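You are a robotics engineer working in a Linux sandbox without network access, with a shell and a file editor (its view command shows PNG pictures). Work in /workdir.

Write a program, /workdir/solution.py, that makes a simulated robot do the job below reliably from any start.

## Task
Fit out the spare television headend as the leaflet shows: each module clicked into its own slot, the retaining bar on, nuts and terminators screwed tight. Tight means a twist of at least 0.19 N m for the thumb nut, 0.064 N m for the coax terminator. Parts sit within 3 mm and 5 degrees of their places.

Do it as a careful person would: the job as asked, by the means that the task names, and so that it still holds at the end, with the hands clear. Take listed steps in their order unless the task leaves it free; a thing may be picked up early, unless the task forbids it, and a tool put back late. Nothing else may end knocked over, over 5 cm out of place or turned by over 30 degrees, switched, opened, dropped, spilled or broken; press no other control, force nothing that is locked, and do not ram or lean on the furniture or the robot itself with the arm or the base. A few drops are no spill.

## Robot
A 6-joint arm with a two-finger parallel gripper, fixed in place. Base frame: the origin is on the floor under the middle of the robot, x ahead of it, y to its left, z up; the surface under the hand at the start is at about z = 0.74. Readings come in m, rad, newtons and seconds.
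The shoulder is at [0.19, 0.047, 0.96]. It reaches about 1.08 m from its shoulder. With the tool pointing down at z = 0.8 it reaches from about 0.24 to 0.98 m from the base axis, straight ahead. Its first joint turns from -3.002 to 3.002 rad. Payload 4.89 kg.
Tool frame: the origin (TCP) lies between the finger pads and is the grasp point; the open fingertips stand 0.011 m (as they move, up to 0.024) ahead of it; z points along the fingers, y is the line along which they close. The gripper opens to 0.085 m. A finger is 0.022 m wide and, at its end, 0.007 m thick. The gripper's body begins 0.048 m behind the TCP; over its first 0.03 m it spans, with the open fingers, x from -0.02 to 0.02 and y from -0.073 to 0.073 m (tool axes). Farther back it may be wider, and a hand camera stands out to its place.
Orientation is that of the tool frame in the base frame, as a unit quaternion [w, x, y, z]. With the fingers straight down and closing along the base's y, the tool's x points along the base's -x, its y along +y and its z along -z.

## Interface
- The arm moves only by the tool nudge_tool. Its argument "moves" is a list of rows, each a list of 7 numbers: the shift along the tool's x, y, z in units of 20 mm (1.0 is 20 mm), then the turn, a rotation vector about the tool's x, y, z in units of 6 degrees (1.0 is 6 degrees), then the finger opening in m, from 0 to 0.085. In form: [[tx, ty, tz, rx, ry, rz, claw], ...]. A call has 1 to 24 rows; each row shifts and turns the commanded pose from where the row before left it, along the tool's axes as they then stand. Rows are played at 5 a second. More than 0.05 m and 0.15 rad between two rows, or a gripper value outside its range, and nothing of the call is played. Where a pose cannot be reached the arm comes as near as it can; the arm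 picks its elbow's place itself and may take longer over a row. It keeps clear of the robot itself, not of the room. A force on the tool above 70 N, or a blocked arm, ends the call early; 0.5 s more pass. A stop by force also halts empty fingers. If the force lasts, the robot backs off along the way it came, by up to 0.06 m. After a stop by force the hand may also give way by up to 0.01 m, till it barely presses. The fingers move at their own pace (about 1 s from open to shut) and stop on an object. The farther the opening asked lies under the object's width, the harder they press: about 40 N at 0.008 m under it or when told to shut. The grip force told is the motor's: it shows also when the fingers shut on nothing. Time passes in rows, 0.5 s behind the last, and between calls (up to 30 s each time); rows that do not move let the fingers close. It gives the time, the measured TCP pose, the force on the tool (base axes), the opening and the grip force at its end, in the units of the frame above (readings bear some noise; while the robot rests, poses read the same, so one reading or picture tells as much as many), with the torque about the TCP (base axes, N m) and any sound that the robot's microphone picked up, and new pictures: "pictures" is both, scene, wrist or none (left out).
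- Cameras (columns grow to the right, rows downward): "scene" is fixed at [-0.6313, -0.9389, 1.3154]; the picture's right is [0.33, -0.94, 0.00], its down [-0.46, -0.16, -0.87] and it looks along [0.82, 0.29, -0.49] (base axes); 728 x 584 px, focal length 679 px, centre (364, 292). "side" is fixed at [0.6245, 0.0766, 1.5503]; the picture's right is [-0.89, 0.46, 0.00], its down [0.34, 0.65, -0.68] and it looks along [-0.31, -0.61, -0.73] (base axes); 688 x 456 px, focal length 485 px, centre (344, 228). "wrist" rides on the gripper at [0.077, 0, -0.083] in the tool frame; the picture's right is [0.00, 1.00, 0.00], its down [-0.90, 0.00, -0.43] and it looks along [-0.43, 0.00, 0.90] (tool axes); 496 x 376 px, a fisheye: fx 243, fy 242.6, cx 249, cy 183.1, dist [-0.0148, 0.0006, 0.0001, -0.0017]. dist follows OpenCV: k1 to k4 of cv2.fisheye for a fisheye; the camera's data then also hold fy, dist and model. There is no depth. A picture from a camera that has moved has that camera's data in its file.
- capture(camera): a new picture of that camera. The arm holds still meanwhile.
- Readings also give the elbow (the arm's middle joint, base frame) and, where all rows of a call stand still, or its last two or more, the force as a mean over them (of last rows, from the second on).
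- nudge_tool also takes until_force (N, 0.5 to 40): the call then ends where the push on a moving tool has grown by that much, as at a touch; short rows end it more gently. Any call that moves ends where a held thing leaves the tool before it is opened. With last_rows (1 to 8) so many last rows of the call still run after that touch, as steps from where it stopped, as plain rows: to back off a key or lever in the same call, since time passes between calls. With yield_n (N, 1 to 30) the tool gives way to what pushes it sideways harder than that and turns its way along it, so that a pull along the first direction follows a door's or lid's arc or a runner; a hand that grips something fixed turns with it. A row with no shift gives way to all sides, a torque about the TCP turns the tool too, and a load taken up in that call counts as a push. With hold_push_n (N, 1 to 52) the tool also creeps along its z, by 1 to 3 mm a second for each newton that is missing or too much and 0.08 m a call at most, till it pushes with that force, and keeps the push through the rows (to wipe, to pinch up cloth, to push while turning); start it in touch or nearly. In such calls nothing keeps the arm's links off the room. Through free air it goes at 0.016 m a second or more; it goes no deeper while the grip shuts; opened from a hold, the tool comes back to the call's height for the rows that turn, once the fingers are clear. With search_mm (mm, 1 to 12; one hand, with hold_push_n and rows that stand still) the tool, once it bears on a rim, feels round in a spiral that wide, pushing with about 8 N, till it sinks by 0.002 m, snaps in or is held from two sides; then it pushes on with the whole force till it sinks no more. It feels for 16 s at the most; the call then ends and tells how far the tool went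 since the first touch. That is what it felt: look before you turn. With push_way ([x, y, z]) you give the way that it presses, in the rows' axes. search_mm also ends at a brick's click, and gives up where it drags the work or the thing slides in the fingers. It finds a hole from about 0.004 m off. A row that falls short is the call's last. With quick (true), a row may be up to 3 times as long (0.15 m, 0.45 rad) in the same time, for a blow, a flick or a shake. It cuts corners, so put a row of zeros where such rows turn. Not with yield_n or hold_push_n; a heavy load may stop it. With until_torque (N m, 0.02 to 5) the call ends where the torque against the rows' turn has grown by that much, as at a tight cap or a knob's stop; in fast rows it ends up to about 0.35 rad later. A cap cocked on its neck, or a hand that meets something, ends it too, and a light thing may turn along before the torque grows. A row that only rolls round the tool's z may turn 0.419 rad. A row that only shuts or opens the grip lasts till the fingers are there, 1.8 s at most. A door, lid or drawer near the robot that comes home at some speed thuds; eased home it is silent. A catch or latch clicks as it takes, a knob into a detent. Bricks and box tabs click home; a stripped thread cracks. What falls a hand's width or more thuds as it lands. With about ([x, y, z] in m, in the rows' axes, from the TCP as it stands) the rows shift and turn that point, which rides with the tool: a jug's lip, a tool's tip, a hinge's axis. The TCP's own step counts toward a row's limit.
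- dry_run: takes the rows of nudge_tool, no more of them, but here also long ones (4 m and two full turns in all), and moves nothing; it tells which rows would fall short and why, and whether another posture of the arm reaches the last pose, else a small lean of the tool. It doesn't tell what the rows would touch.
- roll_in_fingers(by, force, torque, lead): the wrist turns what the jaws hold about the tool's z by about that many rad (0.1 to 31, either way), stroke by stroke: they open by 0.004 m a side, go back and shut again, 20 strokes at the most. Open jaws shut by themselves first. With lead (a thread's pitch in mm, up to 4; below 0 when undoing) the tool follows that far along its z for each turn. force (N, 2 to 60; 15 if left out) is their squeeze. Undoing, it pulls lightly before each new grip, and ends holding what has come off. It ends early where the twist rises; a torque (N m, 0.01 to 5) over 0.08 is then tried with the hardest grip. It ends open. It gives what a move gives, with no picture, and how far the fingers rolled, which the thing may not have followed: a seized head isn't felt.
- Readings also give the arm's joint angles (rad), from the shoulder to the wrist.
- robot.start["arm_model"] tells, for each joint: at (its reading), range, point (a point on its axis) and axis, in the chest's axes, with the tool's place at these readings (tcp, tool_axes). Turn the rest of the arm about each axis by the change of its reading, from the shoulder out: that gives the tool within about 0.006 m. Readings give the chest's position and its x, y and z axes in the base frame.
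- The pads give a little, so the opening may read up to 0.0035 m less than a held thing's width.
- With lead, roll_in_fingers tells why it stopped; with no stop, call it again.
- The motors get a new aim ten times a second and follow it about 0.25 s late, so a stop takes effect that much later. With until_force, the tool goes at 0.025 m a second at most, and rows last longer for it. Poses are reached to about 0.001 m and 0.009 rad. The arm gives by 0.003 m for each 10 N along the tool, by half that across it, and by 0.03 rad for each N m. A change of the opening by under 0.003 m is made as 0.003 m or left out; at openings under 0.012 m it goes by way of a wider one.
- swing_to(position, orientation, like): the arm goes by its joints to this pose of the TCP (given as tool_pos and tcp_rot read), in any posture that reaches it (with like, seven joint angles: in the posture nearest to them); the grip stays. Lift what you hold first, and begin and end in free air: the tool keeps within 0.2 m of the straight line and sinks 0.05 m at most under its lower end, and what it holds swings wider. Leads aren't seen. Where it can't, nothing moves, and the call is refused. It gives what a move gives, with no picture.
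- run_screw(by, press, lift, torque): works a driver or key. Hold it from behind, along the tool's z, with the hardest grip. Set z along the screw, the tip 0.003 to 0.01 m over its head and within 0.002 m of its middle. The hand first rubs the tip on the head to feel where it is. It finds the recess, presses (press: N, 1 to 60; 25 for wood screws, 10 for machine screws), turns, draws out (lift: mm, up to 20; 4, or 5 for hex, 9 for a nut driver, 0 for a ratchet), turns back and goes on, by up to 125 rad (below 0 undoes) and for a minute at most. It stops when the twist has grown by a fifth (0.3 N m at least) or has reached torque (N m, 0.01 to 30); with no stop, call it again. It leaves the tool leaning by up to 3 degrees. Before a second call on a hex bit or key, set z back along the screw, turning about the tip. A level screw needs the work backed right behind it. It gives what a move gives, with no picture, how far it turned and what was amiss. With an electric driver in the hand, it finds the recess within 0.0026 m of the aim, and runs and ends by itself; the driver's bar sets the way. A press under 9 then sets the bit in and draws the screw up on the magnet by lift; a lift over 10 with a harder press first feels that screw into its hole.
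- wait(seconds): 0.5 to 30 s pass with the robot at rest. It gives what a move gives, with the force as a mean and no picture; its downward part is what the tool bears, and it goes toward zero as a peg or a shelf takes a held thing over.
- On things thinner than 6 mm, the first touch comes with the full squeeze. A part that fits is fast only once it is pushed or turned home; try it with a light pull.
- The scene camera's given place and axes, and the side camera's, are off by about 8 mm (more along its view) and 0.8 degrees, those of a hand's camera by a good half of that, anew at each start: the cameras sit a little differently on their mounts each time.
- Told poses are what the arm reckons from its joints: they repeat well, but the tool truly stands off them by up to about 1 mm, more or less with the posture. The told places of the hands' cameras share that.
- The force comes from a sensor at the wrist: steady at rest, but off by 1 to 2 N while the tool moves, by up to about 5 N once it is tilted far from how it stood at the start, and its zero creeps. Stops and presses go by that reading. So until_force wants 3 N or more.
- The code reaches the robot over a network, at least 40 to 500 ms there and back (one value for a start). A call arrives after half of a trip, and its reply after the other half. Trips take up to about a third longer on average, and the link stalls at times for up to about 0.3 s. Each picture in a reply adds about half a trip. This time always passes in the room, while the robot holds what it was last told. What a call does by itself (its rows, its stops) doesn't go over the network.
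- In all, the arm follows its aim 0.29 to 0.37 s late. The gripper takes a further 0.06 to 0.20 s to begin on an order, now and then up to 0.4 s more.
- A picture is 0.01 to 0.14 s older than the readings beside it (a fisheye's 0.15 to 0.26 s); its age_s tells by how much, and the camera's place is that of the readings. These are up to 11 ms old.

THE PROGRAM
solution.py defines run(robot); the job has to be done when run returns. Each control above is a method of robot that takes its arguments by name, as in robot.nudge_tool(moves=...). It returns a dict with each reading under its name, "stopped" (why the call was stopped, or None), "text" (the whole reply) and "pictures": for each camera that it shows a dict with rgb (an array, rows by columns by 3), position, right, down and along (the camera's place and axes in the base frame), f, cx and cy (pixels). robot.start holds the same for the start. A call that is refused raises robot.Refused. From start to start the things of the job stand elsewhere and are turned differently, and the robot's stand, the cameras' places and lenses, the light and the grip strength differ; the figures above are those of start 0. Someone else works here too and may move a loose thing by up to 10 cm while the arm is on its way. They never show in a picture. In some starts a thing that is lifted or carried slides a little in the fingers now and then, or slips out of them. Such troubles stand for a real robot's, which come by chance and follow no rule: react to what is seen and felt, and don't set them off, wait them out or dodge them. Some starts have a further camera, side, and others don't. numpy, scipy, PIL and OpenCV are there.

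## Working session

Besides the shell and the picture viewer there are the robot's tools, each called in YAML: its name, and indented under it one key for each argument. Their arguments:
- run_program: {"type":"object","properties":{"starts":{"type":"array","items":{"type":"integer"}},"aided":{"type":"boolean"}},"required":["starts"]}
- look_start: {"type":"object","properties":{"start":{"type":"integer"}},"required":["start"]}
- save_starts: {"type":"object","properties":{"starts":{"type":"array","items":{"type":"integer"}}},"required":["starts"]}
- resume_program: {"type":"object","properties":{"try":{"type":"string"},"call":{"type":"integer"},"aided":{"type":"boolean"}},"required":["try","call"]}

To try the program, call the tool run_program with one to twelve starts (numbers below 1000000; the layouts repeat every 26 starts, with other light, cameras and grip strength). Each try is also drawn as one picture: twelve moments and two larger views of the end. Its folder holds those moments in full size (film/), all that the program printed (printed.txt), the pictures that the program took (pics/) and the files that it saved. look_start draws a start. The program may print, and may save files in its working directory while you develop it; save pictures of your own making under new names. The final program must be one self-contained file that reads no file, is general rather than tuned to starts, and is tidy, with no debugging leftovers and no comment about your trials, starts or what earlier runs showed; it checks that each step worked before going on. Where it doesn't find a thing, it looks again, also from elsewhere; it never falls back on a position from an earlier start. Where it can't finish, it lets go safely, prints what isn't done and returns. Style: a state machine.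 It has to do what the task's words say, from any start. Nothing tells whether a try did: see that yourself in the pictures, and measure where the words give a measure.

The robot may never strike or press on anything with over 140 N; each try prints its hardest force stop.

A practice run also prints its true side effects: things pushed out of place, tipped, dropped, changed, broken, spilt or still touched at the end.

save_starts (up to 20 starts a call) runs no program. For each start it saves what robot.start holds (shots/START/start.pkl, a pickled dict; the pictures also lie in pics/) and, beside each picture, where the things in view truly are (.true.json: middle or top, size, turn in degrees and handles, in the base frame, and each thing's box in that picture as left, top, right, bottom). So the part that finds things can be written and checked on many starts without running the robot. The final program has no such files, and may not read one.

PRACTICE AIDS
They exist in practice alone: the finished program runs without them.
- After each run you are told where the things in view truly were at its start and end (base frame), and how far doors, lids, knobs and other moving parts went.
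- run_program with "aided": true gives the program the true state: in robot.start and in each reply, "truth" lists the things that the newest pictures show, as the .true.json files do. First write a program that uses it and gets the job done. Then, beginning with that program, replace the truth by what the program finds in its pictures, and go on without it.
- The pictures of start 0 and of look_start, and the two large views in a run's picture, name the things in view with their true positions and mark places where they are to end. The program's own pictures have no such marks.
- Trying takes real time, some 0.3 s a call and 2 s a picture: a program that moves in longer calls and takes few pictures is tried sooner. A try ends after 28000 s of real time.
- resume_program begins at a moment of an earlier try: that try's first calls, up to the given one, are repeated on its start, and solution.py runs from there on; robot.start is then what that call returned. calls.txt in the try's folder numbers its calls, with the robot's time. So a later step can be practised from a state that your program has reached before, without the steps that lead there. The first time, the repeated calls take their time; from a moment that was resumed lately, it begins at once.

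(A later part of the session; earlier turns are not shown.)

```bash
cd /workdir && cmp solution.py /tmp/final_040.py && cmp solution.py runs/041_start218/solution.py && echo "same file as tried"; python - <<'EOF'
import cv2,numpy as np,glob,os
P='/workdir/runs/041_start218/pics/'
n=sorted(int(os.path.basename(f)[:3]) for f in glob.glob(P+'*_wrist.png'))
print(n[:60])
sel=n[22:38]
ims=[]
for k in sel:
    im=cv2.resize(cv2.imread(P+f'{k:03d}_wrist.png'),(372,282),interpolation=cv2.INTER_AREA)
    cv2.putText(im,str(k),(4,16),0,0.6,(0,255,255),2); ims.append(im)
cv2.imwrite('/tmp/s218.png',np.vstack([np.hstack(ims[i:i+4]) for i in range(0,16,4)]))
EOF
```

```text
same file as tried
[0, 1, 2, 4, 5, 7, 8, 10, 11, 13, 14, 16, 19, 20, 22, 23, 25, 29, 40, 41, 43, 46, 47, 52, 60, 61, 77, 78, 83, 94, 95, 96, 97, 99, 100, 101, 102, 104, 105, 106, 107, 109, 110, 113, 114, 115, 116, 118, 119, 120, 121, 122, 124, 125, 126, 128, 129, 131, 133, 134]
```

View /tmp/s218.png

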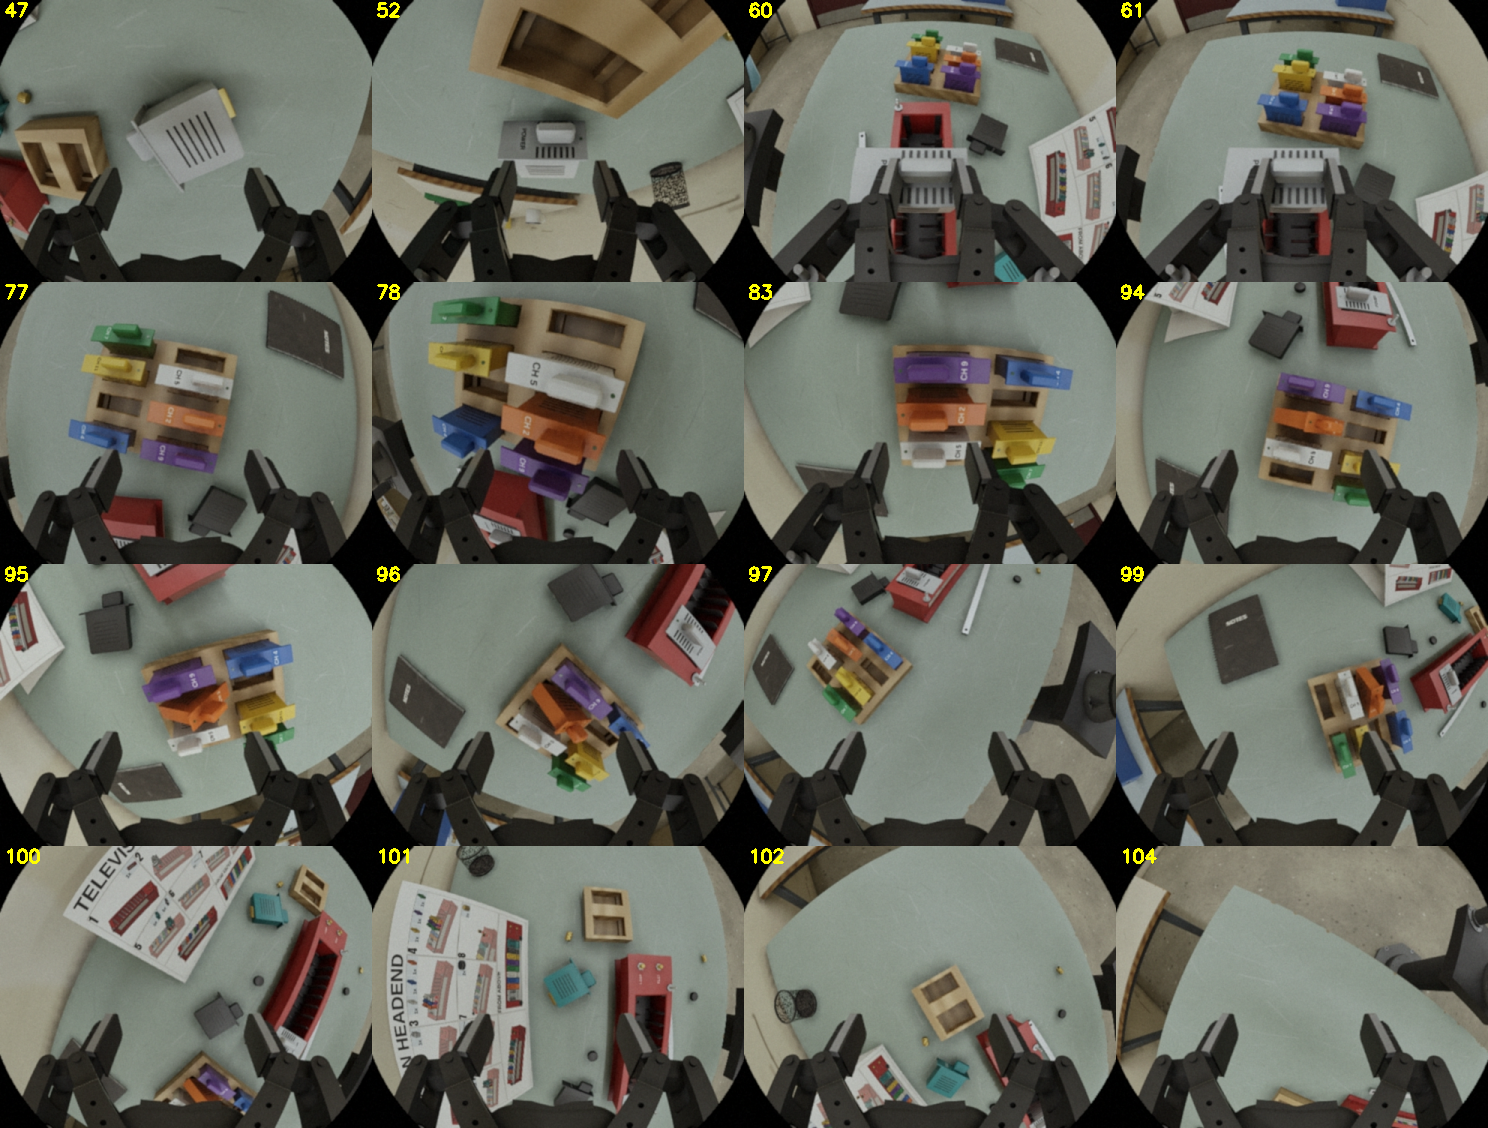

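View /workdir/runs/041_start223/film.png

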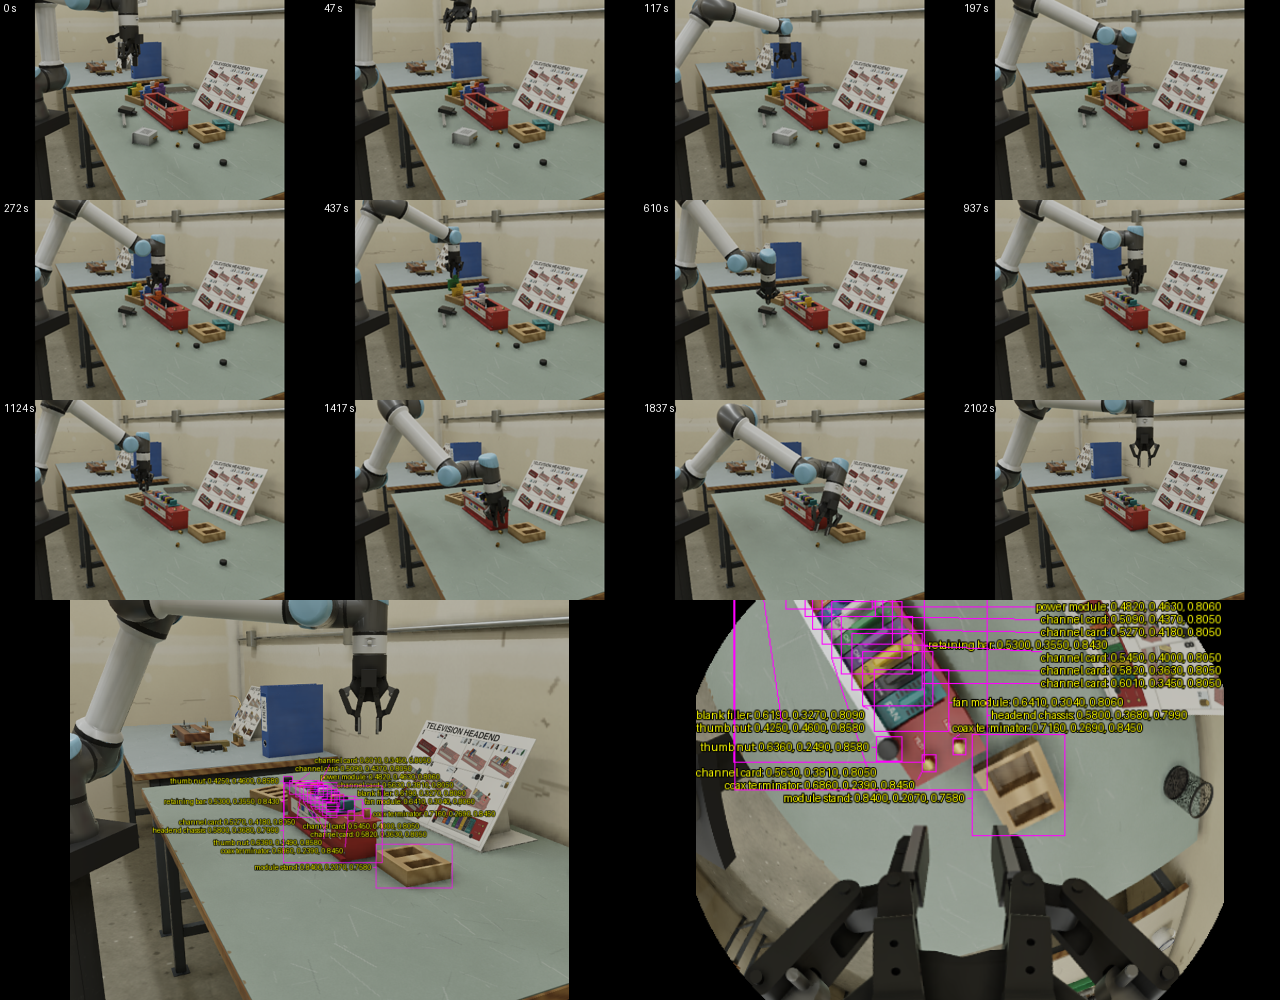

